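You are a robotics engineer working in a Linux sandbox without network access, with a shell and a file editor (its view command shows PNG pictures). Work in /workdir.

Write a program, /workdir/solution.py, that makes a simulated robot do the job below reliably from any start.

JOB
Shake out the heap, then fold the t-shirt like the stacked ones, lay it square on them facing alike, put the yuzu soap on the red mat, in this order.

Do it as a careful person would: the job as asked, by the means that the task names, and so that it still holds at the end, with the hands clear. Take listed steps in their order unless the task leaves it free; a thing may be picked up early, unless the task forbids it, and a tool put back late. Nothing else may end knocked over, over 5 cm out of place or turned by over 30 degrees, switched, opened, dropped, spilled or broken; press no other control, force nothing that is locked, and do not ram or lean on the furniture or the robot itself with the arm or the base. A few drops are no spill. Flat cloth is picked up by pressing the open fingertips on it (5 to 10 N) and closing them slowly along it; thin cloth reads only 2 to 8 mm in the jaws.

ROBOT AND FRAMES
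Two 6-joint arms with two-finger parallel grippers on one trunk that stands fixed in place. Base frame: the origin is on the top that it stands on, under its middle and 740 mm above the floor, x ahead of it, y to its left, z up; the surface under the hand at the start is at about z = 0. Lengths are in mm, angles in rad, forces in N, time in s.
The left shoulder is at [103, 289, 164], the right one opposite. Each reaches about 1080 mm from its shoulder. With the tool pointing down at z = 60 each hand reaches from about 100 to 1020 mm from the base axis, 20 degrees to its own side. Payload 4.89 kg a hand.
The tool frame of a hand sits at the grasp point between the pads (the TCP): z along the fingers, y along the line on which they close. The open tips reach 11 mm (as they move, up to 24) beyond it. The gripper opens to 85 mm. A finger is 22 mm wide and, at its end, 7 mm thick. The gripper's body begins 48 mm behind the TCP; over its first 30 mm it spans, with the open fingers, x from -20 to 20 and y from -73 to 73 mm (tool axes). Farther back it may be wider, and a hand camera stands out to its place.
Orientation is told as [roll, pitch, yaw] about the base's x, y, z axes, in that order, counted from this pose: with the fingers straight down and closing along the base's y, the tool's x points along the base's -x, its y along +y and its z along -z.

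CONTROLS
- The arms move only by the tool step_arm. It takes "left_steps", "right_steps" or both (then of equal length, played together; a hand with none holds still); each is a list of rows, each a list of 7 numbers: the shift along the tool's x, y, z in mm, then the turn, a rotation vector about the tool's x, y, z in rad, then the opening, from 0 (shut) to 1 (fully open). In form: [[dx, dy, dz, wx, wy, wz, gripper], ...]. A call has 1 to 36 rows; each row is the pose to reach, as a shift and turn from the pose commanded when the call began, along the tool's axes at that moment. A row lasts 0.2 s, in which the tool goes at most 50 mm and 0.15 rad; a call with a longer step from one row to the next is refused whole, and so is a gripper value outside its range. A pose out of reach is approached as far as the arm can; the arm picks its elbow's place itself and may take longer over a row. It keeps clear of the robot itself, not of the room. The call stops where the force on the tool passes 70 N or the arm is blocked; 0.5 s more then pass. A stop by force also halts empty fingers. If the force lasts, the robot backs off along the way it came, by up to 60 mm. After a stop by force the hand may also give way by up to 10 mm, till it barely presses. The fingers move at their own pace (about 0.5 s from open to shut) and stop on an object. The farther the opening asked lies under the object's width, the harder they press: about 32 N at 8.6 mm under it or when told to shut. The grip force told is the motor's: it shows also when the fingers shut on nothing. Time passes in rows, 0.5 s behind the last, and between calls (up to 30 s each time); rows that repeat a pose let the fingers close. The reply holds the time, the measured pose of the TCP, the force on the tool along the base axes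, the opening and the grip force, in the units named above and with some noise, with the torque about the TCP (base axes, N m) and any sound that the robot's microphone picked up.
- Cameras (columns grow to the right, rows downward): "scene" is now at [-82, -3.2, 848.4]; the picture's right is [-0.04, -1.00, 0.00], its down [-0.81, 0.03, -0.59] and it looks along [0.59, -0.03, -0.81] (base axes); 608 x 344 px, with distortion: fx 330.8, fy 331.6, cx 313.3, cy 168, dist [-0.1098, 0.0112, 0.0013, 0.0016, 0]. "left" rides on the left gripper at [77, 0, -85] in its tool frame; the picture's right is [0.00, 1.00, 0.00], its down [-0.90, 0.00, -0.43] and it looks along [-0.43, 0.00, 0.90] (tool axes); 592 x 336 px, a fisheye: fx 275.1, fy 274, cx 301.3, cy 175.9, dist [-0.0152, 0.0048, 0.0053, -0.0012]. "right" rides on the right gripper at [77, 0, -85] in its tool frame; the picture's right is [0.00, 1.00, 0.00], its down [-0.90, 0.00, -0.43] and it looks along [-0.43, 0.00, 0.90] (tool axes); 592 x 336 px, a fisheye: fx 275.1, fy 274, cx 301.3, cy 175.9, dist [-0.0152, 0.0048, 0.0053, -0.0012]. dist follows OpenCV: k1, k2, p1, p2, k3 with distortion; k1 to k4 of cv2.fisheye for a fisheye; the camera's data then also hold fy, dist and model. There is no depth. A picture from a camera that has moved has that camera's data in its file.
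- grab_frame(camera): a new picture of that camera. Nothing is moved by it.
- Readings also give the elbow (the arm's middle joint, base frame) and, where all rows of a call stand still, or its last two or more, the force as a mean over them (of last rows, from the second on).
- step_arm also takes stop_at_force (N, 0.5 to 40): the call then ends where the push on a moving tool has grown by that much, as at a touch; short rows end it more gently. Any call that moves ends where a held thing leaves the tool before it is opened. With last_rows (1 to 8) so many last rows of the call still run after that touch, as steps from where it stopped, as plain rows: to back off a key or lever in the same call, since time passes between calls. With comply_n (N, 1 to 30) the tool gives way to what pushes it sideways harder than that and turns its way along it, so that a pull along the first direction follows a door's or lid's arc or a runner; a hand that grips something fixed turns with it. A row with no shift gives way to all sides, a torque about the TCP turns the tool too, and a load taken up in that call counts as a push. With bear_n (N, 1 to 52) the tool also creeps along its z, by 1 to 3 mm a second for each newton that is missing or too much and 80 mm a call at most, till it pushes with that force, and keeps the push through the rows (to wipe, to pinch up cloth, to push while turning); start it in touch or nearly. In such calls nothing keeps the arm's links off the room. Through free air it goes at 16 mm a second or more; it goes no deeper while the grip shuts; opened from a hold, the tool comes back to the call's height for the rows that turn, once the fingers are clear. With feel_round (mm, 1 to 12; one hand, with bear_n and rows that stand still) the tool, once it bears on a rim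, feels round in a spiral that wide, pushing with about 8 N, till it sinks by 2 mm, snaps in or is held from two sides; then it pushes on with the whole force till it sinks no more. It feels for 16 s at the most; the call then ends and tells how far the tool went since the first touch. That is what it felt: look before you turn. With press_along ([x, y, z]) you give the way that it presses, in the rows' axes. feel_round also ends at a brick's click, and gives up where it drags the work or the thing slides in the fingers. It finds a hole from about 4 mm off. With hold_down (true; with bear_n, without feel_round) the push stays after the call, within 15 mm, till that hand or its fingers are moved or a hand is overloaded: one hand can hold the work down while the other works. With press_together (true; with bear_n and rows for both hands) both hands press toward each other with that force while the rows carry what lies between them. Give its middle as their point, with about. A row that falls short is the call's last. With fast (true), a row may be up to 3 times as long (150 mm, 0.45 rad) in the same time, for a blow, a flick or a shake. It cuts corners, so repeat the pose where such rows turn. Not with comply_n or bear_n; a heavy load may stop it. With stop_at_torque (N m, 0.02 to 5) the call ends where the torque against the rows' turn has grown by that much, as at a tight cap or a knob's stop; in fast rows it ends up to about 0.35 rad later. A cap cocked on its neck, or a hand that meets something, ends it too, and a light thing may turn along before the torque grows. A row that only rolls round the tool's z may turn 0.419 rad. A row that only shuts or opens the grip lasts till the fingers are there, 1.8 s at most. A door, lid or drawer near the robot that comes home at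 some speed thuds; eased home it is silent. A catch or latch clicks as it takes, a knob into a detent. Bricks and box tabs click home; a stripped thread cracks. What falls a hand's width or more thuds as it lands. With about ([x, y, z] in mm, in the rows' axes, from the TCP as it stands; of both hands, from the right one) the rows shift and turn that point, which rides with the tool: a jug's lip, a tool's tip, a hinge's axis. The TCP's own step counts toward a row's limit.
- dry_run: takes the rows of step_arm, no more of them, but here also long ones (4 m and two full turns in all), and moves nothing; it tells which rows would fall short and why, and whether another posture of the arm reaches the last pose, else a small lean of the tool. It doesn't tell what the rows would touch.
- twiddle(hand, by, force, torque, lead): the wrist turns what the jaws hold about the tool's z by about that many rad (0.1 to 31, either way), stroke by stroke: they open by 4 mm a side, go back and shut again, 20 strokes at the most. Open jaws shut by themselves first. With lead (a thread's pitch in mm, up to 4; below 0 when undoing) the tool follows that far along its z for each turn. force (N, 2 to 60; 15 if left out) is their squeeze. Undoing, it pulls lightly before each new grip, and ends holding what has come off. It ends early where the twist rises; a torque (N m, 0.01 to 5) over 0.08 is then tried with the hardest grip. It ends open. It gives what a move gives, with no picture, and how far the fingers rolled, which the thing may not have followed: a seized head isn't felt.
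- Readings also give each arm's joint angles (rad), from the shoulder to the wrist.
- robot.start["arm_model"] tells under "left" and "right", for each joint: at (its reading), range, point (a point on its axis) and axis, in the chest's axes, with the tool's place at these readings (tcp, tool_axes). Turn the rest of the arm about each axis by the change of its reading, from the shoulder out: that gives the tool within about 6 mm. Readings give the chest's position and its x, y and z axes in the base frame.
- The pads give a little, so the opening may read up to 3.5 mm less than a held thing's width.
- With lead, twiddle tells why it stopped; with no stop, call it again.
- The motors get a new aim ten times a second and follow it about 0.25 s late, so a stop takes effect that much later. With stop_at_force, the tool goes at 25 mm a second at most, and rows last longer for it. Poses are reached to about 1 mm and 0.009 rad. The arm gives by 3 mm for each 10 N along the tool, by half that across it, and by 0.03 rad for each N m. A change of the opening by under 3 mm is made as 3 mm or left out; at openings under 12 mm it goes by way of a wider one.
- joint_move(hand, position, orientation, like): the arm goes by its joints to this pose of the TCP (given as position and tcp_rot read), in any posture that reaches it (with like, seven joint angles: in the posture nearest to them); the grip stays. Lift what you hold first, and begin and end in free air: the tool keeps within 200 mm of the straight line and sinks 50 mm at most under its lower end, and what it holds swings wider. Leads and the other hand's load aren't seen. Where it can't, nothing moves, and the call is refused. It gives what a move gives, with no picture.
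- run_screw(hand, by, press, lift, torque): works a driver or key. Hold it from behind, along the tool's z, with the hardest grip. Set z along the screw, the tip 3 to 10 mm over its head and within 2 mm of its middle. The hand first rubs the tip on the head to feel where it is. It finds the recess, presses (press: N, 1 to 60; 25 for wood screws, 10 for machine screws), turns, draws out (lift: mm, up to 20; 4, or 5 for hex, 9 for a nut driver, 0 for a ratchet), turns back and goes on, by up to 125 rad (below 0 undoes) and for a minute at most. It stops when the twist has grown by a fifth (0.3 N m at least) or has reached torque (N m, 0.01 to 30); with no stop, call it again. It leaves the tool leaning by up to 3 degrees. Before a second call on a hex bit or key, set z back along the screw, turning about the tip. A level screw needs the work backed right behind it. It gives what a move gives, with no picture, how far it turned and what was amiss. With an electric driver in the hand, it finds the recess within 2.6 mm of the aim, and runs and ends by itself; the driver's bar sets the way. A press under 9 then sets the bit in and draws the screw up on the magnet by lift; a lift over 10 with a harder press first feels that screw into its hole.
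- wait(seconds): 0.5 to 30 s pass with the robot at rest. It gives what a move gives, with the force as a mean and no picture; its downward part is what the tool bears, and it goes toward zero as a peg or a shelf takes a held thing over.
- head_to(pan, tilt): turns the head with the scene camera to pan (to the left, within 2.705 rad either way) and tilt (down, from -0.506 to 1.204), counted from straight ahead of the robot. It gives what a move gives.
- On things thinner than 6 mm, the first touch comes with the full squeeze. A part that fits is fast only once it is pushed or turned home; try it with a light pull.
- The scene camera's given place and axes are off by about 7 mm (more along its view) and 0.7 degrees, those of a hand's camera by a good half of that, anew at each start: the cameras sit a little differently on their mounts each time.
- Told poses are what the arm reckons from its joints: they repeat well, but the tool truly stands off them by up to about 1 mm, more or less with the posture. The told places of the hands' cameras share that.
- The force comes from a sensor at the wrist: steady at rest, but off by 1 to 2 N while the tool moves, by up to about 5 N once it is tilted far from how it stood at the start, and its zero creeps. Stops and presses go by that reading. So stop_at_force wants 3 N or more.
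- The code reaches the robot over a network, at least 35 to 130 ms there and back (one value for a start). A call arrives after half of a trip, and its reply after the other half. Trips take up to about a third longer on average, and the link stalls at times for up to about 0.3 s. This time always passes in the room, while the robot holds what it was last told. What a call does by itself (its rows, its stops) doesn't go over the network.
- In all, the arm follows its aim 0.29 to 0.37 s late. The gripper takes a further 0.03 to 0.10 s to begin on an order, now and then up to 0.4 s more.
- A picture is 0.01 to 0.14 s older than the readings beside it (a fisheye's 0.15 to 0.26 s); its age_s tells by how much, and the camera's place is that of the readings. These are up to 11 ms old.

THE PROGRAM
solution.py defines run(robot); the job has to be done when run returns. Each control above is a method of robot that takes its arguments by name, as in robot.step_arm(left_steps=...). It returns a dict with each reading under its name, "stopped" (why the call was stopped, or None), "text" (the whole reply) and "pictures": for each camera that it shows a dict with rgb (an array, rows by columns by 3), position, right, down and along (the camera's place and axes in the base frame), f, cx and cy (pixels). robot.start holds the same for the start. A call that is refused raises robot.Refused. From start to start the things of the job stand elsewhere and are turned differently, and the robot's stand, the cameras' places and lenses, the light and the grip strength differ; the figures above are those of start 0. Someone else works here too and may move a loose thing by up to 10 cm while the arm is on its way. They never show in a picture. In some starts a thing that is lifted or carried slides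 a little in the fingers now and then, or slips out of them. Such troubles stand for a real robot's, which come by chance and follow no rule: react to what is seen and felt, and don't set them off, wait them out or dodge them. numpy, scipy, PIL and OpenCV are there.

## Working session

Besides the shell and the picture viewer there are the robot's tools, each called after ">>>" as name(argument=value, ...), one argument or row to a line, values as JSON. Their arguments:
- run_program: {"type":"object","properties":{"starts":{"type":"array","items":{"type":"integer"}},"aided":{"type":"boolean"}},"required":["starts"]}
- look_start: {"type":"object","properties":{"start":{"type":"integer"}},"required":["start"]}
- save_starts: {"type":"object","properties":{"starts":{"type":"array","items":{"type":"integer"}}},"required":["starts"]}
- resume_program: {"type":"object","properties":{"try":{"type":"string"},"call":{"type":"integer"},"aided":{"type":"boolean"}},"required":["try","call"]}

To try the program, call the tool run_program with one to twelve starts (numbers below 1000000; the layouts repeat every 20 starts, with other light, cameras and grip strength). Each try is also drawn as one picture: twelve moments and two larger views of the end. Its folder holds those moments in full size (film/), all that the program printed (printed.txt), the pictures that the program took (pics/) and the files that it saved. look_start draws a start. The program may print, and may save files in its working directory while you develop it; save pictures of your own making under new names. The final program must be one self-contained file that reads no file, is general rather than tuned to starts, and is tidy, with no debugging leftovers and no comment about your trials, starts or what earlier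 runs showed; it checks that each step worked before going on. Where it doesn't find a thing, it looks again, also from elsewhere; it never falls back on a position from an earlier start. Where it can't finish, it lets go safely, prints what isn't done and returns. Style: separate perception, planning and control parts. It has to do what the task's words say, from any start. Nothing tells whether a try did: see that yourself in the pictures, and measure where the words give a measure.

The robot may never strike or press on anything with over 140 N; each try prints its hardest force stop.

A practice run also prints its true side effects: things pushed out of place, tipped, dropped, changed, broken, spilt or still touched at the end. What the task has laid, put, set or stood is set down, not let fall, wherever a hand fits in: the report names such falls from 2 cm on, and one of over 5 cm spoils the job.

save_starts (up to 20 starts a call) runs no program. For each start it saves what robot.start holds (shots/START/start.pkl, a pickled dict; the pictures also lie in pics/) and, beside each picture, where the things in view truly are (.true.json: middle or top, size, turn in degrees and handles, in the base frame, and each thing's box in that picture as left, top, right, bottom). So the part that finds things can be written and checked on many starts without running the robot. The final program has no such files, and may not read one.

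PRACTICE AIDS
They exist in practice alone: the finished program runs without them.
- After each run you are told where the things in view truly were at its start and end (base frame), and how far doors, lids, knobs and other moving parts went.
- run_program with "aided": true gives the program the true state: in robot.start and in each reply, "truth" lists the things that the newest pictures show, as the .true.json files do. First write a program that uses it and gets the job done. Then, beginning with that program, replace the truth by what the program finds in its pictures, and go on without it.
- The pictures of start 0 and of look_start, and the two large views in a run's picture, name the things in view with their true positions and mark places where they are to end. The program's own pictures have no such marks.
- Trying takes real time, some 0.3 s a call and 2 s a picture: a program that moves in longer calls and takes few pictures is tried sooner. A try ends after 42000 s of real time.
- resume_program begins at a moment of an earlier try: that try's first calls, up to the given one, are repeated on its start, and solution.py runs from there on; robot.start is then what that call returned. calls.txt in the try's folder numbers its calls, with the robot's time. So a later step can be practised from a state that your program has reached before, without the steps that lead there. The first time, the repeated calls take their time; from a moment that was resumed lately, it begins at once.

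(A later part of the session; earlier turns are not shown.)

```bash
cd /workdir/dev; cat src/b_see.py
```

```text
# -------------------------------------------------------------- perception

TABLE = Grid((-20, -800), (880, 700), 2.5)
CLOTH_Z, SOAP_Z, MAT_Z, TRAY_Z, STACK_Z = 4.0, 18.0, 6.0, 15.0, 33.0    # heights at which their outlines lie

SHIRT_LENGTH, SHIRT_WIDTH = 475.0, 345.0
HALF_SHIRT = np.array([(-235, 175), (48, 175), (50, 222), (140, 268), (207, 150), (235, 60)], float)
FLAT_SHIRT = np.vstack([HALF_SHIRT, [(222, 0)], HALF_SHIRT[::-1] * (1, -1)])    # its outline, hem to collar and back
HEM_CORNERS, SLEEVE_TIPS = (0, -1), (3, -4)

Shirt = namedtuple("Shirt", "points outline prints")
Lay = namedtuple("Lay", "match hem sleeves")
Corner = namedtuple("Corner", "place clearance from_crease")
Corner.__doc__ = """A corner of a doubled shirt; its clearance is how far it lies outside the other layer."""


def camera_error(picture, position, axes, opening):
    """How far a hand's camera sits from its told place, along its own axes. It shows in where the pads' edges appear."""
    inner, base = opening / 2 + 1, tip_reach(opening) - PAD_LENGTH
    edges = ([(inner, base + z, 1, 0) for z in range(3, 34, 5)] + [(inner + 6, base + z, -1, 0) for z in range(3, 22, 5)]
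             + [(inner + y, base, 0, 1.5) for y in (1.5, 2.5, 3.5, 4.5)])
    probes = position + np.array([(FINGER_WIDTH / 2, side * (y + onto * dy), z + onto * dz)
                                  for onto in (1, -1) for y, z, dy, dz in edges for side in (1, -1)]) @ axes.T
    errors = (np.array(list(np.ndindex(27, 27, 35))) - (13, 13, 17)) * (0.7, 0.7, 0.9)
    pixels = project(picture, probes - (errors @ camera_axes(picture))[:, None]).astype(np.float32)
    light = np.log(picture["rgb"].sum(-1, dtype=np.float32) + 20)
    on_pad, beside = np.hsplit(cv2.remap(light, pixels[..., 0], pixels[..., 1], cv2.INTER_LINEAR), 2)
    scores = np.clip(on_pad - beside, -0.4, 0.4).mean(1)
    return errors[scores > scores.max() - 0.01].mean(0) if scores.max() > 0.3 else np.zeros(3)


def hidden_by(links, eye, points):
    """Which of the points are hidden from the eye by round links, each given as (start, end, radius)."""
    rays = points[::2, ::2] - eye
    rays /= norm(rays)[..., None]
    hidden = np.zeros(rays.shape[:2], bool)
    for start, end, radius in links:
        for centre in np.linspace(start, end, 2 + int(1.4 * norm(end - start) / radius)) - eye:
            hidden |= rays @ centre > np.sqrt(max(centre @ centre - radius ** 2, 0))
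    return np.kron(hidden, np.ones((2, 2), bool))[:points.shape[0], :points.shape[1]]


def colour_maps(rgb):
    """Blueness, greenness and lightness as logarithms, counted from the wood in the same picture."""
    red, green, blue = np.moveaxis(cv2.GaussianBlur(rgb.astype(np.float32), (0, 0), 0.6) + 6.0, -1, 0)
    maps = np.log(np.dstack([blue / red, green / red, red + green + blue]))
    wood = (maps[..., 0] < -0.25) & (maps[..., 1] > -0.55) & (maps[..., 2] > np.percentile(maps[..., 2], 90) - 0.9)
    return maps - (np.median(maps[wood], 0) if wood.mean() > 0.02 else np.float32([-0.65, -0.31, 5.85]))


class View:
    """A picture resampled at one base-frame point for each cell of a grid."""

    def __init__(self, picture, grid, points, links=()):
        self.grid = grid
        pixels = project(picture, points).astype(np.float32)
        rows, columns = picture["rgb"].shape[:2]
        self.seen = ((pixels > 1) & (pixels < (columns - 2, rows - 2))).all(-1)
        self.seen &= ~hidden_by(links, np.asarray(picture["position"]), points)
        maps = cv2.remap(colour_maps(picture["rgb"]), pixels[..., 0], pixels[..., 1], cv2.INTER_LINEAR)
        self.blue, self.green, self.light = np.moveaxis(maps, -1, 0)

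    def parts(self, mask, least):
        """The regions of a mask without specks and holes, largest first."""
        clean = ndimage.binary_opening(mask & self.seen, iterations=2)
        return [ndimage.binary_fill_holes(region) for region in self.grid.regions(clean, least)]

    def contrast(self, channel, span=110.0):
        """A colour map less its surroundings."""
        step = int(span / 11 / self.grid.cell)
        around = ndimage.median_filter(np.where(self.seen, channel, 0)[::step, ::step], 11)
        return channel - cv2.resize(around, channel.shape[::-1])

    def cloths(self, where=True, in_shade=False):
        """The blue regions. Shaded cloth looks like the dark tray, so it counts only when that is asked for."""
        glare = (self.light > 0.4) & (self.blue < 0.85)
        blue = self.blue > (0.45 if in_shade else np.where(self.light < -0.6, 0.75, 0.55))
        return self.parts(blue & ~glare & where, 2000)

    def prints(self, cloth):
        """The light patches on a cloth."""
        inside = ndimage.binary_erosion(self.grid.hull(cloth), iterations=2)
        pale = self.blue < np.median(self.blue[cloth]) - 0.3
        lighter = self.light > np.median(self.light[cloth]) + 0.3
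        return self.parts(inside & lighter & pale & (self.blue > 0.15), 1000)


def find_table(view):
    """The cells of the table's top."""
    wood = (abs(view.blue) < 0.35) & (abs(view.green) < 0.2) & (view.light > -0.55)
    parts = view.parts(ndimage.binary_opening(wood, iterations=4), 200000)
    return view.grid.hull(parts[0]) if parts else None


def find_mat(view, where=True):
    red = (view.green < -0.5) & (view.light > -0.55)
    whole = [part for part in view.parts(red & where, 4000) if view.seen[ndimage.binary_dilation(part, iterations=2)].all()]
    boxes = [Box.around(view.grid.points[view.grid.hull(part)]) for part in whole]
    return next((box for box in boxes if box.length < 170 and box.width > 60), None)


def find_soap(view, where=True):
    """The soap is a small box with yellow sides and a white label."""
    blue, green, light = map(view.contrast, (view.blue, view.green, view.light))
    yellow = (view.blue < -0.15) & (blue < -0.2) & (view.green > -0.2) & (light > -0.15)
    label = (view.blue < 0.7) & (view.green > -0.05) & (green > 0.07) & (light > 0.3)
    body = ndimage.binary_closing(yellow | label, iterations=2)
    for part in view.parts(body & where, 700):
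        box = Box.around(view.grid.points[part])
        rim = ndimage.binary_dilation(part, iterations=2) & (blue < -0.12)
        if 42 < box.length < 105 and 20 < box.width < 75 and view.grid.area(rim) > 60:
            return box
    return None


def find_stack(view, near):
    """The folded shirt nearest to a place, with its axis toward the collar, and the middle of its print."""
    for cloth in sorted(view.cloths(), key=lambda part: norm(view.grid.points[part].mean(0) - near)):
        box, prints = Box.around(view.grid.points[cloth]), view.prints(cloth)
        if prints and view.grid.area(cloth) > 0.8 * box.length * box.width > 25000:
            emblem = view.grid.points[view.grid.hull(prints[0])].mean(0)
            along, across = box.local(emblem)
            if abs(across) > abs(along):
                box = Box(box.centre, left_of(box.axis), box.width, box.length)
            return box._replace(axis=-np.sign(box.local(emblem)[0]) * box.axis), emblem
    return None


def find_tray(view, stack, mat, table):
    """The dark tray around the stack and the mat, squared to the stack."""
    dark = table & (view.light < -0.5) & (view.green > -0.3) & (view.blue > 0.08)
    under = view.grid.fill(stack.corners(15)) | view.grid.fill(mat.corners(20))
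    part = next(part for part in view.parts(dark | under, 1) if (part & under).any())
    low, high = np.percentile(stack.local(view.grid.points[part]), (0.2, 99.8), axis=0)
    return Box(stack.point(*(low + high) / 2), stack.axis, *(high - low))


def extent(points, origin, outward, offsets=(-8.0, 0.0, 8.0)):
    """How far a cloth reaches from origin along outward, on lines set off to the left; -inf where it isn't met."""
    along, across = (points - origin) @ outward, (points - origin) @ left_of(outward)
    return np.array([along.max(where=abs(across - offset) < 2, initial=-np.inf) for offset in offsets])


def tip_of(points, direction):
    """The end of a cloth in a direction, and the way that this end points."""
    depth = points @ direction
    end = points[depth > depth.max() - 4]
    end = end[len(end) // 2]
    return end, unit(end - points[norm(points - end) < 50].mean(0))


def most_jutting(places, points, radius):
    """Of some places on a cloth's outline, that which has the least cloth around it."""
    return places[(norm(places[:, None] - points[None, ::5]) < radius).sum(1).argmin()]


def fit_lay(shirt, forward):
    """A shirt that hung between the hands and was laid forward lies doubled along its front edge.

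    The outline of a flat shirt is doubled in all ways to find the one that covers the same cells.
    """
    offsets, centre = np.linspace(-110, 110, 12), shirt.points.mean(0)
    slope, reach = np.polyfit(offsets, np.maximum(extent(shirt.points, centre, forward, offsets), 0), 1)
    crease = Box(centre + reach * forward, heading(angle_of(forward) - np.arctan(slope)), 0, 0)
    grid = Grid((-520, -400), (1, 400), 5.0)
    seen = grid.fill(crease.local(shirt.outline))

    def layers(slant, along, across):
        flat = FLAT_SHIRT @ np.stack([heading(slant), left_of(heading(slant))]) + (along, across)
        return flat, flat * (-1, 1)

    def cover(pose):
        return np.logical_or(*map(grid.fill, layers(*pose)))

    def match(pose):
        cells = cover(pose)
        return np.count_nonzero(cells & seen) / max(np.count_nonzero(cells | seen), 1)

    def improve(pose):
        for step in (1, 1, 0.5, 0.5, 0.25):
            pose = max((pose + step * (np.array(way) - 1) * (0.06, 10, 10) for way in np.ndindex(3, 3, 3)), key=match)
        return pose

    middle = crease.local(centre)[1]
    poses = [vec(slant, along, middle - grid.points[cover((slant, along, 0))][:, 1].mean())
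             for slant in np.linspace(-np.pi / 2, np.pi / 2, 25) for along in np.arange(-220, 230, 20)
             if along < 130 or abs(slant) < 0.6]
    best = max(map(improve, sorted(poses, key=match)[-6:]), key=match)
    flat, mirrored = layers(*best)
    corners = [Corner(crease.point(-abs(along), across),
                      -cv2.pointPolygonTest(flat.astype(np.float32), (along, across), True), abs(along))
               for along, across in mirrored]
    return Lay(match(best), [corners[i] for i in HEM_CORNERS], [corners[i] for i in SLEEVE_TIPS])


def measure_body(points, axis, stations=np.linspace(40, 200, 9)):
    """The box on the straight sides of a cloth, measured at stations from its rear end, and their unevenness."""
    centre = points.mean(0)
    for _ in range(3):
        rear = centre - axis * np.median(extent(points, centre, -axis, np.linspace(-80, 80, 9)))
        left = extent(points, rear, left_of(axis), -stations)
        right = extent(points, rear, -left_of(axis), stations)
        if not np.isfinite([*rear, *left, *right]).all():
            return None, None
        slope, offset = np.polyfit(stations, (left - right) / 2, 1)
        rear, axis = rear + offset * left_of(axis), heading(angle_of(axis) + np.arctan(slope))
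        length = np.percentile((points - rear) @ axis, 99.8)
        centre = rear + axis * length / 2
    return Box(centre, axis, length, np.median(left + right)), np.ptp(left + right)


def find_flat_body(shirt, tolerance):
    """The body's box if the shirt lies flat on its front, collar toward the robot, with both sleeves out."""
    body, unevenness = measure_body(shirt.points, -AHEAD)
    if not body or shirt.prints or max(SHIRT_LENGTH - body.length, abs(SHIRT_WIDTH - body.width), unevenness) > tolerance:
        return None
    along, across = body.local(shirt.points).T
    return body if min(across[along > 0].max(), -across[along > 0].min()) > body.width / 2 + 42 - tolerance else None


def find_neck(points, body):
    """The middle of the notch between the two corners of the collar."""
    offsets = np.arange(-110.0, 111.0, 2.5)
    top = ndimage.gaussian_filter1d(np.maximum(extent(points, body.centre, body.axis, offsets), 0), 2)
    middles = offsets[abs(offsets) <= 40]
    notch = sum(weight * np.interp(middles + shift, offsets, top)
                for shift, weight in ((-58, 1), (-20, -1), (20, -1), (58, 1), (-90, -0.5), (90, -0.5)))
    return body.point(body.length / 2, middles[notch.argmax()])
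```

```bash
cd /workdir/dev; cat src/c_plan.py
```

```text
# ---------------------------------------------------------------- planning

Goal = namedtuple("Goal", "tip yaw lean opening", defaults=(None,) * 4)
Goal.__doc__ = """A hand's pose. tip lies between the fingertips, as high as the lower one. At yaw 0 the jaws close
along y. lean is the way and the angle by which the tips are swung out. What is None stays as it is."""
Leg = namedtuple("Leg", "goals pace rows", defaults=(45.0, 1))
Leg.__doc__ = """A straight way to a goal for each hand named, at pace mm a row and in at least so many rows."""
Pinch = namedtuple("Pinch", "anchor outward sideways inset")
Pinch.__doc__ = """One finger presses on the anchor, inset from the cloth's edge; the other sweeps in from outward.
At a corner, sideways points to its second edge."""

CREEP, SLOW, STEADY, BRISK, QUICK = 12.0, 25.0, 45.0, 70.0, 110.0
UPRIGHT = vec(0, 0)
INSET, CORNER_MARGIN, SWEEP = 27.0, 16.0, 18.0    # the outer finger starts SWEEP outside the edge
CARRYING_INSET = 47.0    # deep enough to catch the shoulders together with the hem
HOVER_Z, PILE_Z = 90.0, 46.0
SCOOPING_LEAN, HANGING_LEAN, LAYING_LEAN = 0.3, 0.3, 0.45
PRESS, PRESS_GIVE = 7.0, 2.0    # the force with which a finger pins cloth, and how far the arm gives under it

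OUT_OF_VIEW = {LEFT: Goal(vec(400, 340, 400), 0.0, UPRIGHT, 30.0), RIGHT: Goal(vec(400, -130, 400), 0.0, UPRIGHT, 30.0)}
ASIDE = {LEFT: Goal(vec(380, 610, 280), 0.0, UPRIGHT), RIGHT: Goal(vec(380, -330, 280), 0.0, UPRIGHT)}
HANGING_PLACE = vec(430, 110)
SOAP_REST = Box(vec(160, -170), heading(1.1), 100.0, 100.0)


def rest(rows=2):
    return Leg({}, rows=rows)


def closing_yaw(hand, way):
    """The yaw at which the jaws close along a way, with the hand's camera turned from the other hand."""
    middle = -SIDE[hand] * np.pi / 4
    return middle + wrap(angle_of(way) - np.pi / 2 - middle, np.pi)


def tip_pinch(points, direction):
    end, outward = tip_of(points, direction)
    return Pinch(end - 31 * outward, outward, None, 31.0)


def pinch_near(shirt, place):
    """A pinch at the sharpest end of the outline around a place."""
    distances = norm(shirt.outline - place)
    tip = most_jutting(shirt.outline[distances < distances.min() + 35], shirt.points, 50)
    near = shirt.points[norm(shirt.points - tip) < 55]
    return tip_pinch(near, unit(tip - near.mean(0)))


def middle_pinch(points):
    return Pinch(points[norm(points - points.mean(0)).argmin()], LEFTWARD, None, INSET)


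def lie_free(corners, clearance):
    """Whether both hands can take two corners at once without catching the shirt's other layer."""
    return (abs(corners[0].place[1] - corners[1].place[1]) > 220
            and all(corner.clearance > clearance or corner.from_crease < 60 for corner in corners))


def freest_corner(lay):
    """A sleeve if one can be had, else the corner that lies farthest from the other layer."""
    sleeves = [corner for corner in lay.sleeves if corner.clearance > 35]
    return max(sleeves or lay.sleeves + lay.hem, key=lambda corner: corner.clearance)


def corner_pinch(points, outward, sideways, inset=INSET, aim=None):
    """A pinch across the edge toward outward, at its corner toward sideways."""
    corner = points[np.argmax(points @ (outward + sideways if aim is None else aim))]
    guess = Pinch(corner - inset * outward - CORNER_MARGIN * sideways, outward, sideways, inset)
    return refit(guess, points) or guess


def end_pinches(points, outward, inset=INSET, left_way=LEFTWARD):
    """A pinch for each hand at the corners of the cloth's end toward outward."""
    return share_out([corner_pinch(points, outward, way * left_of(outward), inset) for way in (1, -1)], left_way)


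def side_pinches(points, axis, outward):
    """A pinch for each hand on one side of a flat shirt: at the corner of the hem and at the sleeve."""
    pinches = corner_pinch(points, outward, -axis), corner_pinch(points, outward, axis, aim=outward + 0.55 * axis)
    return share_out(pinches, -np.sign(outward[1]) * AHEAD)


def refit(pinch, points):
    """The pinch where these points of the cloth put it; None if they show no such edge near it."""
    near = points[norm(points - pinch.anchor) < 75]
    if len(near) < 100:
        return None
    if pinch.sideways is None:
        fitted = tip_pinch(near, pinch.outward)
        return fitted if (fitted.anchor - pinch.anchor) @ pinch.outward < 36 else None
    anchor = pinch.anchor
    for way, gap in 2 * ((pinch.sideways, CORNER_MARGIN), (pinch.outward, pinch.inset)):
        reach = np.median(extent(near, anchor - 30 * way, way)) - 30
        anchor = anchor + way * (reach - gap if np.isfinite(reach) else 0)
    return pinch._replace(anchor=anchor) if norm(anchor - pinch.anchor) < 40 else None


def share_out(pinches, left_way=LEFTWARD):
    """Two pinches by hand: the left one takes that which lies farther along left_way."""
    return dict(zip(HANDS, sorted(pinches, key=lambda pinch: -pinch.anchor @ left_way)))


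def over_pinches(pinches, z, open_by=1.0):
    openings = {hand: open_by * (pinch.inset + SWEEP) for hand, pinch in pinches.items()}
    return {hand: Goal(at(pinch.anchor + pinch.outward * (openings[hand] / 2 + 1), z), closing_yaw(hand, pinch.outward),
                       UPRIGHT, openings[hand]) for hand, pinch in pinches.items()}


def closing_legs(pinches, depths, most_leans):
    """The jaws close while the finger on the anchor stays in its place, on cloth of that depth.

    The hand leans to keep the other finger down on the table, where it gathers the lowest layer too.
    """
    def scooping(hand, goal):
        slope = (depths[hand] - 0.7) / max(goal.opening, depths[hand] + FINGER_THICKNESS + 2)
        lean = max(min(slope, most_leans[hand]), 0.0)
        z = depths[hand] - PRESS_GIVE - (goal.opening + FINGER_THICKNESS) * np.sin(lean)
        return goal._replace(tip=at(goal.tip, z), lean=-lean * pinches[hand].outward)

    return [Leg({hand: scooping(hand, goal) for hand, goal in over_pinches(pinches, 0, open_by).items()})
            for open_by in (1, *np.linspace(1, 0, 8))]


def shifted(goals, by, opening=None):
    return {hand: Goal(goal.tip + by, opening=opening) for hand, goal in goals.items()}


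def shaking_legs(goals):
    return [Leg(shifted(goals, vec(swing, 0, -0.7 * abs(swing))), QUICK) for swing in (50, -50, 50, 0)]


def trailing_legs(hand, holds, z):
    """One hand lifts the shirt, shakes it and, from height z, draws it out on the table; the other lets go."""
    other, side = OTHER[hand], SIDE[hand]
    top = {hand: Goal(vec(430, 100 - 240 * side, 690), 0.0, vec(0, -1.1 * side))}
    end = vec(430, 420, 120) if hand == LEFT else vec(430, -160, 170)
    return [Leg({hand: Goal(at(holds, 120)), other: Goal(opening=40.0)}, BRISK, 2),
            Leg({hand: Goal(at((holds + top[hand].tip[:2]) / 2, 400), 0.0, vec(0, -0.6 * side)), other: ASIDE[other]}, BRISK),
            Leg(top, BRISK), *shaking_legs(top), Leg({hand: Goal(at(top[hand].tip, z))}, BRISK),
            Leg({hand: Goal(end, lean=vec(0, -0.5 * side)), other: OUT_OF_VIEW[other]}, 60.0), rest(1)]


def facing_of(goals):
    """The angle of the way that two hands face when they stand side by side."""
    return angle_of(left_of(goals[RIGHT].tip - goals[LEFT].tip))


class Span(namedtuple("Span", "width twists")):
    """Both hands on one edge: how far apart they are, and each one's yaw against the way that they face."""

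    @classmethod
    def of(cls, goals):
        return cls(norm((goals[LEFT].tip - goals[RIGHT].tip)[:2]), {hand: goals[hand].yaw - facing_of(goals) for hand in HANDS})

    def goals(self, middle, z, forward=AHEAD, lean=0.0):
        """The hands side by side, their tips swung back by lean."""
        return {hand: Goal(at(middle + SIDE[hand] * self.width / 2 * left_of(forward), z),
                           angle_of(forward) + self.twists[hand], -lean * forward) for hand in HANDS}


def roomy_place(room, wish, forward, needs):
    """The place near a wish from which each point (along, across, margin) has its margin of free table around it."""
    along, across, margins = np.transpose(needs)
    places = Grid(wish - 100, wish + 101, 5.0).points.reshape(-1, 2)
    points = places[:, None] + along[:, None] * forward + across[:, None] * left_of(forward)
    lack = np.maximum(margins - TABLE.sample(room, points), 0).sum(1)
    return places[np.argmin(norm(places - wish) + 5 * lack)]


def laying_legs(span, length, end, forward, floor=0.0, drag=30.0):
    """A cloth that hangs by length is laid forward, and dragged a little so that it ends taut."""
    return [Leg(span.goals(end - (length + drag) * forward, floor + length + 12, forward, HANGING_LEAN), 55.0), rest(3),
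            Leg(span.goals(end - 0.6 * drag * forward, floor + 22, forward, LAYING_LEAN), 40.0),
            Leg(span._replace(width=span.width - 4).goals(end, floor + 11, forward, LAYING_LEAN), CREEP)]


def turning_legs(span, length):
    """A hanging cloth is turned by a quarter and put down, so that the held edge lies ahead, free to be taken anew."""
    middle, forward = vec(455, 170), -LEFTWARD
    return [Leg(span.goals(middle, length + 25, heading(-np.pi / 4)), BRISK),
            Leg(span.goals(middle, length + 25, forward), BRISK),
            Leg(span.goals(middle - 10 * forward, 240, forward, 0.2), BRISK),
            Leg(span.goals(middle + 195 * forward, 22, forward, LAYING_LEAN)),
            Leg(span._replace(width=span.width - 4).goals(middle + 215 * forward, 11, forward, LAYING_LEAN), CREEP)]


def leaving_legs(goals, forward, inset):
    """The jaws open and draw off forward, so that the edge slides from them and falls flat."""
    def drawn_off(by, rise, lean):
        return {hand: Goal(goal.tip + at(by * forward, rise), lean=-lean * forward) for hand, goal in goals.items()}

    return [Leg(shifted(goals, at(10 * forward, 0), 30.0), rows=2),
            Leg(drawn_off(inset + SWEEP, 14, HANGING_LEAN), 18.0), Leg(drawn_off(inset + 8, 110, 0), BRISK)]


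def folding_legs(goals, radii, inward, z, rise):
    """Each hand swings inward over a fold line that lies its radius away, and comes down at height z."""
    steps = 8 if max(radii.values()) < 150 else 12
    return [Leg({hand: Goal(at(goal.tip[:2] + inward * radii[hand] * (1 - np.cos(np.pi * share)),
                               3 + (z - 3) * share + rise * radii[hand] * np.sin(np.pi * share)),
                            lean=-inward * LAYING_LEAN * share) for hand, goal in goals.items()})
            for share in np.arange(1, steps + 1) / steps]


def stacking_legs(goals, axis, stack, forward):
    """A folded shirt is drawn up by its collar end without dragging the other end, carried over and laid on the stack."""
    span, length = Span.of(goals), stack.length - CARRYING_INSET
    end = stack.point(stack.length / 2 - CARRYING_INSET)
    lifting = [Leg(shifted(goals, length * at(-axis * share, share ** 0.8)), 35.0) for share in (0.1, 0.4, 0.7, 1.0)]
    return [*lifting, Leg(shifted(goals, at(-axis * length, length + 75))),
            Leg(span.goals(end - length * forward, length + 80, forward, HANGING_LEAN)),
            *laying_legs(span, length, end, forward, PILE_Z, 15.0)]


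def way_round_heap(points):
    """Places on the near side of the heap."""
    near, left = max(points[:, 0].min() - 50, 190), max(points[:, 1].max() + 50, 300)
    return [vec(420, left), vec(near + 60, left - 40), vec(near, left - 140), vec(near, 0)]


def way_round_stack(stack, mat):
    """Places on the near side of the stack."""
    before = -stack.length / 2 - 45
    return [stack.point(before, stack.width / 2), stack.point(before, stack.local(mat.centre)[1] + 30)]


def carrying_legs(hand, foot, start, way, target, z):
    """A low carry along that part of a way which still lies ahead; it ends squared to the target."""
    ahead = [place for place in way if norm(place - target.centre) < norm(start - target.centre)]
    return [Leg({hand: Goal(at(start, z))}), *(Leg({hand: Goal(at(place, z), angle_of(place - foot[:2]))}) for place in ahead),
            Leg({hand: Goal(at(target.centre, z), closing_yaw(hand, left_of(target.axis)))})]
```

```bash
cd /workdir/dev; cat src/d_control.py
```

```text
# ----------------------------------------------------------------- control

TCP_TO_WRIST, LINK_RADIUS, FINGER_RADIUS = 242.0, 68.0, 15.0
NEAREST, FARTHEST, ARM_LENGTH, ARM_OFFSET, WRIST_OFFSET = 262.0, 905.0, 785.0, 127.0, 100.0
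YAW_RANGE = 2.95
ROW_SHIFT, ROW_TURN, FAST_FACTOR, MOST_ROWS = 49.0, 0.145, 3.0, 36


def tool_axes(yaw=0.0, lean=UPRIGHT):
    upright = Rotation.from_euler("z", yaw).as_matrix() @ np.diag([-1.0, 1.0, -1.0])
    return Rotation.from_rotvec([lean[1], -lean[0], 0.0]).as_matrix() @ upright


def tcp_pose(goal):
    axes = tool_axes(goal.yaw, goal.lean)
    drop = abs(axes[2, 0]) * FINGER_WIDTH / 2 + abs(axes[2, 1]) * (goal.opening / 2 + FINGER_THICKNESS)
    return goal.tip + vec(0, 0, drop) - tip_reach(goal.opening) * axes[:, 2], axes


def within_reach(goal, foot, side):
    """The goal with the least change of lean and yaw that lets the arm on this foot get there."""
    def wrists(leans):
        angles = norm(leans)[:, None]
        along = np.hstack([leans * np.sinc(angles / np.pi), -np.cos(angles)])
        return goal.tip - (TCP_TO_WRIST + tip_reach(goal.opening)) * along - foot

    def excess(leans):
        wrist = wrists(leans)
        farthest = np.hypot(WRIST_OFFSET + np.sqrt(np.maximum(ARM_LENGTH ** 2 - wrist[:, 2] ** 2, 0)), ARM_OFFSET)
        radius = norm(wrist[:, :2])
        return radius - np.clip(radius, NEAREST, np.minimum(farthest, FARTHEST))

    helpful = unit(goal.tip[:2] - foot[:2]) * np.sign(excess(goal.lean[None])[0])
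    leans = goal.lean * np.linspace(1, 0 if goal.lean @ helpful < 0 else 1, 40)[:, None]
    pitch = heading(goal.yaw)    # leaning this way keeps both fingertips level
    way = unit(0.8 * pitch * (pitch @ helpful) + 0.2 * helpful)
    leans = np.vstack([leans, leans[-1] + way * np.linspace(0, 0.9, 90)[:, None]])
    lean = leans[np.argmin(abs(excess(leans)))]
    wrist = wrists(lean[None])[0, :2]
    swing = angle_of(wrist) + side * np.arcsin(min(ARM_OFFSET / norm(wrist), 1))
    return goal._replace(lean=lean, yaw=np.clip(goal.yaw, swing - YAW_RANGE, swing + YAW_RANGE))


class Arms:
    """Moves both hands along legs and keeps the newest readings."""

    def __init__(self, robot):
        self.robot = robot
        self.reading = robot.start
        self.feet = {hand: self._joints(hand)[0] for hand in HANDS}
        self.sent = {hand: self.pose(hand) for hand in HANDS}
        self.aim = {}
        for hand, (position, axes) in self.sent.items():
            opening = min(self.opening(hand), FULL_OPENING)
            self.aim[hand] = Goal(position + tip_reach(opening) * axes[:, 2], angle_of(-axes[:2, 0]), UPRIGHT, opening)

    def time(self):
        return self.reading["time_s"]

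    def opening(self, hand):
        return float(self.reading[hand + "_gripper_width"])

    def holds(self, hand):
        """Whether the jaws are told to shut and have something between them."""
        return self.aim[hand].opening < 1 and self.opening(hand) > 0.6

    def pose(self, hand):
        """The TCP's measured position and the tool's axes."""
        turn = Rotation.from_euler("xyz", self.reading[hand + "_tcp_rot"]).as_matrix()
        return vec(*self.reading[hand + "_position"]), turn @ tool_axes()

    def tip_height(self, hand):
        return self.aim[hand].tip[2] + (self.pose(hand)[0] - tcp_pose(self.reachable(hand, self.aim[hand]))[0])[2]

    def reachable(self, hand, goal):
        return within_reach(goal, self.feet[hand], SIDE[hand])

    def arm_links(self, hand):
        """An arm from its foot to the TCP, as round links."""
        foot, shoulder, _, elbow, wrist, knuckle, _ = self._joints(hand)
        inward, (position, axes) = shoulder - foot, self.pose(hand)
        chain = [at(foot, 0), foot, foot + 1.15 * inward, shoulder, elbow + inward, elbow, wrist, knuckle,
                 position - TCP_TO_WRIST * axes[:, 2], position]
        return [(start, end, LINK_RADIUS) for start, end in zip(chain, chain[1:])]

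    def finger_links(self, hand):
        (position, axes), half, reach = self.pose(hand), self.opening(hand) / 2, tip_reach(self.opening(hand))
        return [(position + axes @ vec(0, side * (half + 5), reach - 6), position + axes @ vec(0, side * (half + 16), reach - 50),
                 FINGER_RADIUS) for side in (1, -1)]

    def picture(self, camera):
        return self.robot.grab_frame(camera=camera)["pictures"][camera]

    def turn_head(self, pan, tilt):
        if norm(vec(pan, tilt) - self.reading["head pan, tilt"]) > 0.03:
            self.reading = self.robot.head_to(pan=pan, tilt=tilt)

    def move(self, *legs, **options):
        """Follows the legs. Tells whether a touch that was asked for ended them; any other stop is a failure."""
        fast = max(leg.pace for leg in legs) > STEADY
        path = self._path(legs, FAST_FACTOR if fast else 1.0)
        if fast:
            options["fast"] = True
        for indices in np.array_split(np.arange(len(path)), -(-len(path) // MOST_ROWS)):
            rows = path[indices[0]:indices[-1] + 1]
            self.reading = self.robot.step_arm(**self._steps(rows), **options)
            stopped = self.reading["stopped"]
            missed = max([self._update_aim(hand, rows, "bear_n" in options) for hand in rows[0]])
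            if stopped and "stop_at_force" in options and "as was asked" in stopped:
                return True
            if stopped or missed > 25:
                raise Failed(stopped or "a hand did not get where it was sent")
        return False

    def _joints(self, hand):
        """A point on each joint's axis, from the foot to the wrist."""
        model = self.robot.start["arm_model"][hand]
        turn, shift = np.eye(3), vec(*self.reading["chest position"])
        points = []
        for point, axis, zero, now in zip(model["point"], model["axis"], model["at"], self.reading[hand + "_joint angles"]):
            points.append(turn @ point + shift)
            step = Rotation.from_rotvec(turn @ axis * (now - zero)).as_matrix()
            turn, shift = step @ turn, step @ (shift - points[-1]) + points[-1]
        return points

    def _row(self, hand, start, end, share):
        goal = Goal(*(a + share * (b - a) for a, b in zip(start, end)))
        return goal, tcp_pose(self.reachable(hand, goal))

    def _path(self, legs, factor):
        """For each row, the goal and the TCP's pose of each hand that the legs name."""
        hands = [hand for hand in HANDS if any(hand in leg.goals for leg in legs)] or HANDS
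        path = [{hand: (self.aim[hand], self.sent[hand]) for hand in hands}]
        for leg in legs:
            start = {hand: path[-1][hand][0] for hand in hands}
            end = {hand: Goal(*(old if new is None else new for old, new in zip(goal, leg.goals.get(hand, Goal()))))
                   for hand, goal in start.items()}
            need = max(max(norm(end[h].tip - start[h].tip),
                           330 * np.hypot(end[h].yaw - start[h].yaw, norm(end[h].lean - start[h].lean))) for h in hands)
            count = max(leg.rows, int(np.ceil(need / leg.pace)))
            for share in np.arange(1, count + 1) / count:
                path += self._bridge(path[-1], {h: self._row(h, start[h], end[h], share) for h in hands}, factor)
        return path[1:]

    @staticmethod
    def _bridge(before, after, factor):
        """The row after, led in by as many rows as the limits on a row's step ask for."""
        steps = {hand: (position - before[hand][1][0], Rotation.from_matrix(before[hand][1][1].T @ axes).as_rotvec())
                 for hand, (_, (position, axes)) in after.items()}
        need = max(max(norm(shift) / ROW_SHIFT, norm(turn) / ROW_TURN) for shift, turn in steps.values())
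        count = int(need / factor) + 1
        return [{hand: (after[hand][0], (before[hand][1][0] + share * shift,
                                         before[hand][1][1] @ Rotation.from_rotvec(share * turn).as_matrix()))
                 for hand, (shift, turn) in steps.items()} for share in np.arange(1, count + 1) / count]

    def _steps(self, rows):
        steps = {}
        for hand in rows[0]:
            origin, frame = self.sent[hand]
            steps[hand + "_steps"] = [
                [*(frame.T @ (position - origin)).tolist(), *Rotation.from_matrix(frame.T @ axes).as_rotvec().tolist(),
                 float(np.clip(goal.opening / FULL_OPENING, 0, 1))] for goal, (position, axes) in (row[hand] for row in rows)]
        return steps

    def _update_aim(self, hand, rows, crept):
        """Notes where the hand now stands commanded, and tells by how much it missed its last row."""
        measured = self.pose(hand)
        goal, pose = rows[-1][hand]
        missed = norm(measured[0] - pose[0])
        if self.reading["stopped"]:
            goal, pose = min((row[hand] for row in rows), key=lambda row: norm(measured[0] - row[1][0]))
        cut_short = self.reading["stopped"] or missed > 25 or "short by" in self.reading["text"]
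        at_ease = (len(rows) > 1 and norm(pose[0] - rows[-2][hand][1][0]) < 0.5
                   and norm(vec(*self.reading[hand + "_ft_force"])) < 3)
        if cut_short or crept:
            goal = goal._replace(tip=goal.tip + measured[0] - pose[0])
        self.aim[hand], self.sent[hand] = goal, measured if cut_short or crept or at_ease else pose
        return missed
```

```bash
cd /workdir/dev; cat src/e_job.py
```

```text
class Eyes:
    """Takes pictures, corrects the cameras' told places, and hands the pictures to the perception."""

    def __init__(self, arms):
        self.arms = arms
        self.free = np.ones(TABLE.shape, bool)    # the table's top less the tray
        self.scene_error = np.zeros(3)
        self.errors = {hand: camera_error(arms.picture(hand), *arms.pose(hand), arms.opening(hand)) for hand in HANDS}

    def scene(self, *heights):
        return self._views("scene", TABLE, map(TABLE.lifted, heights))

    def close_up(self, hand, centre, reach, *heights):
        grid = Grid(centre - reach, centre + reach, 1.5)
        return self._views(hand, grid, map(grid.lifted, heights))

    def shirt(self):
        view, = self.scene(CLOTH_Z)
        cloths = view.cloths(self.free)
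        return Shirt(TABLE.points[cloths[0]], TABLE.outline(cloths[0]), view.prints(cloths[0])) if cloths else None

    def cloth_near(self, hand, place):
        view, = self.close_up(hand, place, 110, CLOTH_Z)
        cloths = view.cloths(TABLE.sample(self.free, view.grid.points) > 0.5, in_shade=True)
        return view.grid.points[np.any(cloths, 0)] if cloths else np.empty((0, 2))

    def hanging_print(self):
        """Whether the shirt that hangs between the hands shows its print to the robot."""
        grid = Grid((0, HANGING_PLACE[1] - 200), (500, HANGING_PLACE[1] + 200), 2.5)
        view, = self._views("scene", grid, [grid.lifted(HANGING_PLACE[0])[..., ::-1]])
        return any(view.prints(cloth) for cloth in view.cloths()[:1])

    def _views(self, camera, grid, layers):
        picture = self.arms.picture(camera)
        if camera in HANDS:
            error, links = self.errors[camera] @ camera_axes(picture), self.arms.finger_links(camera)
        else:
            error, links = self.scene_error, self.arms.arm_links(LEFT) + self.arms.arm_links(RIGHT)
        picture = {**picture, "position": picture["position"] + error}
        return [View(picture, grid, points, links) for points in layers]


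# --------------------------------------------------------------------- job

HEAD_POSES = ((0.08, 1.03), (-0.2, 0.95), (0.35, 0.95))
TIME_LIMIT, MOST_SHAKES, MOST_HANGS = 1200.0, 10, 7
TWO_LAYERS, ALL_LAYERS = 1.8, 5.5    # least readings of the jaws on the shirt, and on the folded shirt
FOLD_TOLERANCE, PILE_TOLERANCE = 45.0, 40.0
FOLD_BULGE = 8.0    # by this much two soft folds lie farther apart than their lines
LEFT_FROM = 280.0    # beyond this y the left hand makes a first grip
UNTWISTED = {LEFT: 0.0, RIGHT: 0.0}


class Job:
    """The steps of the job. Each stage of the shirt's way checks how it lies, acts, and returns the next stage."""

    def __init__(self, robot):
        self.arms = Arms(robot)
        self.eyes = Eyes(self.arms)
        self.table = self.room = self.stack = self.emblem = self.mat = None
        self.shakes = self.hangs = self.flat_lays = 0

    # Looking.

    def survey(self):
        """Finds the table, the mat, the stack and the tray, and sets the scene camera right by the hand's view of the mat."""
        self.arms.move(Leg(OUT_OF_VIEW, QUICK))
        for pose in HEAD_POSES:
            self.arms.turn_head(*pose)
            ground, mat_level, tray_level, stack_level = self.eyes.scene(0.0, MAT_Z, TRAY_Z, STACK_Z)
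            table = find_table(ground)
            self.mat = mat = table is not None and find_mat(mat_level, table)
            self.stack, _ = mat and find_stack(stack_level, mat.centre) or (None, None)
            if self.stack:
                break
        else:
            raise Failed("the stack and the mat were not found")
        tray = find_tray(tray_level, self.stack, mat, table)
        self.stack, self.emblem = self.look_at_stack()
        error = self.mat.centre - mat.centre
        self.eyes.scene_error = at(error, 0) * (norm(error) < 45)
        self.table = TABLE.fill(TABLE.outline(table) + self.eyes.scene_error[:2])
        self.eyes.free = self.table & ~TABLE.fill(tray.corners(5) + error) & (TABLE.points[..., 0] > 110)
        self.room = ndimage.distance_transform_edt(self.eyes.free) * TABLE.cell

    def look_at_shirt(self):
        for goals, pose in zip((OUT_OF_VIEW, ASIDE, ASIDE), HEAD_POSES):
            self.arms.move(Leg(goals, QUICK), rest(1))
            self.arms.turn_head(*pose)
            shirt = self.eyes.shirt()
            if shirt:
                return shirt
        raise Failed("the shirt was not found")

    def look_at_stack(self):
        """Measures the stack and the mat from above; tells where the top shirt's print lies."""
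        for back, z in ((0, 390), (60, 430), (-40, 350)):
            above = Goal(at(self.stack.point(-back), z), angle_of(self.stack.axis), UPRIGHT, FULL_OPENING)
            self.arms.move(Leg({LEFT: OUT_OF_VIEW[LEFT], RIGHT: above}, BRISK), rest(2))
            stack_level, mat_level = self.eyes.close_up(RIGHT, self.stack.centre, 330, STACK_Z, MAT_Z)
            self.mat = find_mat(mat_level) or self.mat
            found = find_stack(stack_level, self.stack.centre)
            if found:
                return found
        raise Failed("no squarely folded shirt shows on top of the stack")

    # Handling the soap.

    def search_soap(self, hand, places):
        for place in places:
            self.arms.move(Leg({hand: Goal(at(place, 260), 0.0, UPRIGHT, 75.0)}, BRISK), rest(2))
            soap = find_soap(*self.eyes.close_up(hand, place, 240, SOAP_Z))
            if soap:
                return soap
        raise Failed("the soap was not found")

    def take_soap(self, hand, soap):
        """Comes down in steps, follows the soap where it is seen anew, and grips it across its width."""
        for z in (110, 55, 55, 55):
            above = Goal(at(soap.centre, z), closing_yaw(hand, left_of(soap.axis)), UPRIGHT, 75.0)
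            self.arms.move(Leg({hand: above}, BRISK), rest(2))
            before, soap = soap, find_soap(*self.eyes.close_up(hand, soap.centre, 170, SOAP_Z)) or soap
            if z < 100 and norm(soap.centre - before.centre) < 10:
                break
        self.arms.move(Leg({hand: Goal(at(soap.centre, 42), closing_yaw(hand, left_of(soap.axis)))}))
        if self.arms.move(Leg({hand: Goal(at(soap.centre, 5))}), stop_at_force=5):
            if self.arms.aim[hand].tip[2] > 14:
                raise Failed("a finger came down on the soap")
            self.arms.move(Leg(shifted({hand: self.arms.aim[hand]}, vec(0, 0, 4))))
        for opening in (33.0, 19.0):
            self.arms.move(Leg({hand: Goal(opening=opening)}), rest(1))
            if opening + 2 < self.arms.opening(hand) < 45:
                return
        raise Failed("the jaws did not close on the soap")

    def move_soap(self, hand, place, way, target, z):
        """Carries the soap at height z and sets it down; takes it up again till it is seen within the target."""
        for _ in range(6):
            soap = self.search_soap(hand, [place, place + 110 * AHEAD, place + 120 * LEFTWARD, place - 120 * LEFTWARD])
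            goal = target()
            if (abs(goal.local(soap.centre)) < vec(goal.length, goal.width) / 2 - 30).all():
                return
            try:
                self.take_soap(hand, soap)
                self.arms.move(*carrying_legs(hand, self.arms.feet[hand], self.arms.aim[hand].tip[:2], way, goal, z))
                self.arms.move(Leg({hand: Goal(at(goal.centre, -2))}), stop_at_force=4)
            except Failed:
                pass
            place = self.arms.aim[hand].tip[:2]
            self.arms.move(Leg({hand: Goal(opening=65.0)}), rest(1), Leg({hand: Goal(at(place, 100))}))
        raise Failed("the soap could not be put in its place")

    def park_soap(self):
        """The soap lies where the shirt has to be spread, so it waits at a place that both hands reach."""
        heap = self.look_at_shirt()
        soap = find_soap(*self.eyes.scene(SOAP_Z), self.table)
        soap = soap or self.search_soap(LEFT, [vec(x, y) for y in (400, 150) for x in (600, 400)])
        self.move_soap(LEFT, soap.centre, way_round_heap(heap.points), lambda: SOAP_REST, 22)

    def put_soap_on_mat(self):
        def mat():
            self.mat = find_mat(*self.eyes.close_up(RIGHT, self.mat.centre, 200, MAT_Z)) or self.mat
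            return self.mat

        self.move_soap(RIGHT, SOAP_REST.centre, way_round_stack(self.stack, self.mat), mat, 42)

    # Handling the shirt.

    def pinch(self, pinches, least=TWO_LAYERS):
        """Pinches up the cloth at each place, as the hand's own camera sees it, and tells where the hands hold it."""
        idle = {hand: ASIDE[hand] for hand in HANDS if not self.arms.holds(hand)}
        approach, held = Leg({**idle, **over_pinches(pinches, 170)}, QUICK), {}
        for _ in range(3):
            self.arms.move(approach, Leg(over_pinches(pinches, HOVER_Z), BRISK), rest(2))
            pinches = {hand: refit(pinch, self.eyes.cloth_near(hand, pinch.anchor)) or pinch for hand, pinch in pinches.items()}
            down = over_pinches(pinches, 1.5)
            self.arms.move(Leg(over_pinches(pinches, 24)), Leg(down, CREEP), rest(1))
            depths = {hand: self.arms.tip_height(hand) for hand in pinches}
            leans = {hand: -self.arms.reachable(hand, down[hand]._replace(lean=-SCOOPING_LEAN * pinch.outward)).lean @ pinch.outward
                     for hand, pinch in pinches.items()}
            self.arms.move(*closing_legs(pinches, depths, leans), bear_n=PRESS)
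            held.update(pinches)
            pinches = {hand: pinch for hand, pinch in pinches.items() if self.arms.opening(hand) < least}
            if not pinches:
                return held
            approach = Leg(over_pinches(pinches, 10), rows=3)
        raise Failed("the jaws did not get hold of the cloth")

    def trail(self, hand):
        """Shakes the shirt in one hand and trails it over the table; gives a pinch at what hung lowest."""
        for z in (690, 440):
            self.arms.move(*trailing_legs(hand, self.arms.aim[hand].tip[:2], z))
            shirt = self.eyes.shirt()
            pinch = shirt and tip_pinch(shirt.points, -SIDE[hand] * LEFTWARD)
            if pinch and norm(pinch.anchor - self.arms.aim[hand].tip[:2]) > 190:
                return pinch
        raise Failed("the shirt does not hang out")

    def hang(self, length, twists=None):
        """Lifts the shirt by both hands, draws it taut between them and shakes it."""
        self.hangs += 1
        if self.hangs > MOST_HANGS:
            raise Failed("the shirt does not come flat")
        span, z = Span.of(self.arms.aim), length + 26
        span = Span(max(span.width - 12, 200), twists or span.twists)
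        self.arms.move(Leg(shifted(self.arms.aim, vec(0, 0, 70)), BRISK), Leg(span.goals(HANGING_PLACE, z), BRISK), rest(1))
        if not self.arms.move(Leg(span._replace(width=640).goals(HANGING_PLACE, z)), stop_at_force=3):
            raise Failed("the shirt did not come taut between the hands")
        span = span._replace(width=Span.of(self.arms.aim).width - 9)
        goals = span.goals(HANGING_PLACE, z)
        self.arms.move(Leg(goals), *shaking_legs(goals), rest(1))
        return span

    def let_go(self, forward, inset=INSET):
        """Leaves the edge that the hands have put down; where they can't draw off, they rise straight up."""
        try:
            self.arms.move(*leaving_legs(self.arms.aim, forward, inset))
        except Failed:
            self.arms.move(Leg(shifted(self.arms.aim, 0, 30.0)), Leg(shifted(self.arms.aim, vec(0, 0, 110))))

    def lay(self, span, length, wish, forward=AHEAD, needs=()):
        """Lays the hanging shirt out on the free part of the table, with the held edge near a wished place."""
        end = roomy_place(self.room, wish, forward, [(INSET, way * span.width / 2, 35) for way in (1, -1)] + list(needs))
        self.arms.move(*laying_legs(span, length, end, forward))
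        self.let_go(forward)

    def fold(self, pinches, line, inward, z, rise, gauges=HANDS):
        """Folds the cloth at the pinches over the line through a point; the gauges' close looks set the line right."""
        held = self.pinch(pinches)
        line = line + np.mean([held[hand].anchor - pinches[hand].anchor for hand in gauges], 0)
        radii = {hand: (line - pinch.anchor) @ inward for hand, pinch in held.items()}
        self.arms.move(*folding_legs(self.arms.aim, radii, inward, z, rise), rest(1))
        self.let_go(inward)

    def put_down(self):
        """Whatever the hands still hold is set down in the middle of the table."""
        self.arms.move(Leg({hand: Goal(at(goal.tip, max(goal.tip[2], 120))) for hand, goal in self.arms.aim.items()}))
        holding = [hand for hand in HANDS if self.arms.holds(hand)]
        span = Span(200.0 if len(holding) == 2 else 0.0, UNTWISTED)
        self.arms.move(Leg({hand: ASIDE[hand]._replace(opening=40.0) for hand in HANDS if hand not in holding}, BRISK))
        for z, opening in ((560, None), (40, None), (45, 40.0), (200, None)) if holding else ():
            goals = span.goals(vec(470, 150), z)
            self.arms.move(Leg({hand: goals[hand]._replace(opening=opening) for hand in holding}, BRISK, 2))

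    # The stages of the shirt's way.

    def shake_out(self):
        """Takes the heap by a jutting end; every other time by its middle, which undoes tangles that an end does not."""
        self.shakes, self.hangs = self.shakes + 1, 0
        shirt = self.look_at_shirt()
        end = pinch_near(shirt, most_jutting(shirt.outline, shirt.points, 95))
        return self.spread_across(end if self.shakes % 2 else middle_pinch(shirt.points), 2)

    def spread_across(self, pinch, regrasps):
        """The hands take turns at the shirt's lowest end, which brings them to two far corners, and lay it out."""
        hand = RIGHT if pinch.anchor[1] < LEFT_FROM else LEFT
        self.pinch({hand: pinch})
        for _ in range(regrasps):
            self.pinch({OTHER[hand]: self.trail(hand)})
            hand = OTHER[hand]
        self.lay(self.hang(340, UNTWISTED), 340, vec(655, 140))
        return self.spread_further

    def spread_further(self, forward=AHEAD):
        """Makes out how the shirt was laid, and goes on with the best corners that lie free."""
        shirt = self.look_at_shirt()
        lay = fit_lay(shirt, forward)
        if lay.match < 0.8:
            return self.shake_out
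        if lie_free(lay.hem, 100):
            across = left_of(unit(lay.hem[0].place - lay.hem[1].place))
            return self.spread_by_hem(shirt, across * np.sign(across @ (lay.hem[0].place - shirt.points.mean(0))))
        if lie_free(lay.sleeves, 45):
            return self.spread_by_sleeves(shirt, lay.sleeves)
        return self.spread_across(pinch_near(shirt, freest_corner(lay).place), 1)

    def spread_by_sleeves(self, shirt, sleeves):
        """Laid out by its sleeves, the shirt shows both corners of its hem."""
        forward = heading(0.2)
        self.pinch(share_out([pinch_near(shirt, sleeve.place) for sleeve in sleeves]))
        self.lay(self.hang(370, UNTWISTED), 370, vec(660, 140), forward, [(-370, -SHIRT_WIDTH / 2, 40)])
        return lambda: self.spread_further(forward)

    def spread_by_hem(self, shirt, outward, left_way=LEFTWARD):
        """Lays the shirt flat on its front with the collar toward the robot, after a half turn if it needs one."""
        self.pinch(end_pinches(shirt.points, outward, left_way=left_way))
        length = SHIRT_LENGTH - 12
        span = self.hang(length)
        if span.width < 1.1 * SHIRT_WIDTH and self.eyes.hanging_print():
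            self.arms.move(*turning_legs(span, length))
            self.let_go(-LEFTWARD)
            return lambda: self.spread_by_hem(self.look_at_shirt(), -LEFTWARD, -AHEAD)
        self.lay(span, length, vec(660, 85), needs=[(-355, -262, 22), (0, -SHIRT_WIDTH / 2, 40)])
        return self.fold_sides

    def fold_sides(self):
        """Folds both sides in, sleeves and all, to the width of the stacked shirts."""
        self.flat_lays += 1
        shirt = self.look_at_shirt()
        body = find_flat_body(shirt, 14 + 3 * self.flat_lays)
        if not body:
            return self.spread_further
        left, width = -left_of(body.axis), self.stack.width - FOLD_BULGE
        middle = body.point(0, body.local(find_neck(shirt.points, body))[1] / 2)
        self.fold(side_pinches(shirt.points, body.axis, left), middle + left * width / 2, -left, 12, 0.78, [RIGHT])
        shirt = self.look_at_shirt()
        edge = np.median(extent(shirt.points, middle, left, np.linspace(-190, 190, 11)))
        if not abs(edge - width / 2) < FOLD_TOLERANCE:
            raise Failed("the first side did not fold over")
        self.fold(side_pinches(shirt.points, body.axis, -left), middle + left * (edge - width), left, 15, 0.78, [LEFT])
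        return lambda: self.fold_in_half(body.axis)

    def fold_in_half(self, axis):
        """Folds the collar end over onto the hem, which brings the collar and the print on top."""
        shirt = self.look_at_shirt()
        strip, unevenness = measure_body(shirt.points, axis, np.linspace(40, 400, 13))
        if not strip or max(abs(strip.width - self.stack.width), unevenness) > FOLD_TOLERANCE:
            raise Failed("the second side did not fold over")
        self.fold(end_pinches(shirt.points, strip.axis, 30.0), strip.point(-10), -strip.axis, 20, 0.6)
        return lambda: self.put_on_stack(-strip.axis)

    def put_on_stack(self, axis):
        """Carries the folded shirt by two corners and lays it on the stack, collar on collar."""
        self.stack, self.emblem = self.look_at_stack()
        shirt = self.look_at_shirt()
        packet, unevenness = measure_body(shirt.points, axis)
        if not packet or not shirt.prints or max(abs(packet.length - self.stack.length), unevenness) > FOLD_TOLERANCE:
            raise Failed("the shirt did not fold in half")
        self.pinch(end_pinches(shirt.points, packet.axis, CARRYING_INSET), ALL_LAYERS)
        forward = heading(angle_of(self.stack.axis) + facing_of(self.arms.aim) - angle_of(packet.axis))
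        self.arms.move(*stacking_legs(self.arms.aim, packet.axis, self.stack, forward))
        self.let_go(forward, CARRYING_INSET)
        return self.check_pile

    def check_pile(self):
        """Done if the pile has kept its outline and shows a print where it did before; else the shirt comes off again."""
        try:
            pile, emblem = self.look_at_stack()
        except Failed:
            return self.take_back
        overhang = (abs(self.stack.local(pile.corners())) - vec(self.stack.length, self.stack.width) / 2).max()
        return None if max(overhang, norm(emblem - self.emblem)) < PILE_TOLERANCE else self.take_back

    def take_back(self):
        """Plucks the shirt off the stack by its top layer, reaching no deeper than it must."""
        over = {RIGHT: Goal(at(self.stack.centre, 130), angle_of(self.stack.axis), UPRIGHT, 45.0)}
        for z in PILE_Z + vec(8, -2, -12, -20):
            self.arms.move(Leg(over, BRISK), Leg({RIGHT: Goal(at(self.stack.centre, z))}), rest(1),
                           Leg({RIGHT: Goal(opening=0.0)}, rows=6))
            if self.arms.holds(RIGHT):
                self.arms.move(Leg(shifted(over, vec(0, 0, 400))))
                break
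        raise Failed("the shirt did not lie square on the stack")

    def fold_and_stack(self):
        stage, trouble = self.shake_out, "the shirt does not come flat"
        while stage:
            if stage == self.shake_out and (self.arms.time() > TIME_LIMIT or self.shakes >= MOST_SHAKES):
                raise Failed(trouble)
            try:
                stage = stage()
            except Failed as reason:
                self.put_down()
                stage, trouble = self.shake_out, str(reason)

    def withdraw(self):
        self.arms.move(Leg({hand: Goal(at(goal.tip, max(goal.tip[2], 260)), opening=60.0) for hand, goal in self.arms.aim.items()}, BRISK))


def run(robot):
    job = Job(robot)
    steps = [("find the stack and the mat", job.survey), ("clear the soap out of the way", job.park_soap),
             ("shake out, fold and stack the t-shirt", job.fold_and_stack),
             ("put the soap on the mat", job.put_soap_on_mat)]
    while steps:
        try:
            steps[0][1]()
        except (Failed, robot.Refused) as reason:
            print(f"Not done: {'; '.join(name for name, _ in steps)}. Reason: {reason}.")
            break
        steps.pop(0)
    job.withdraw()
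```

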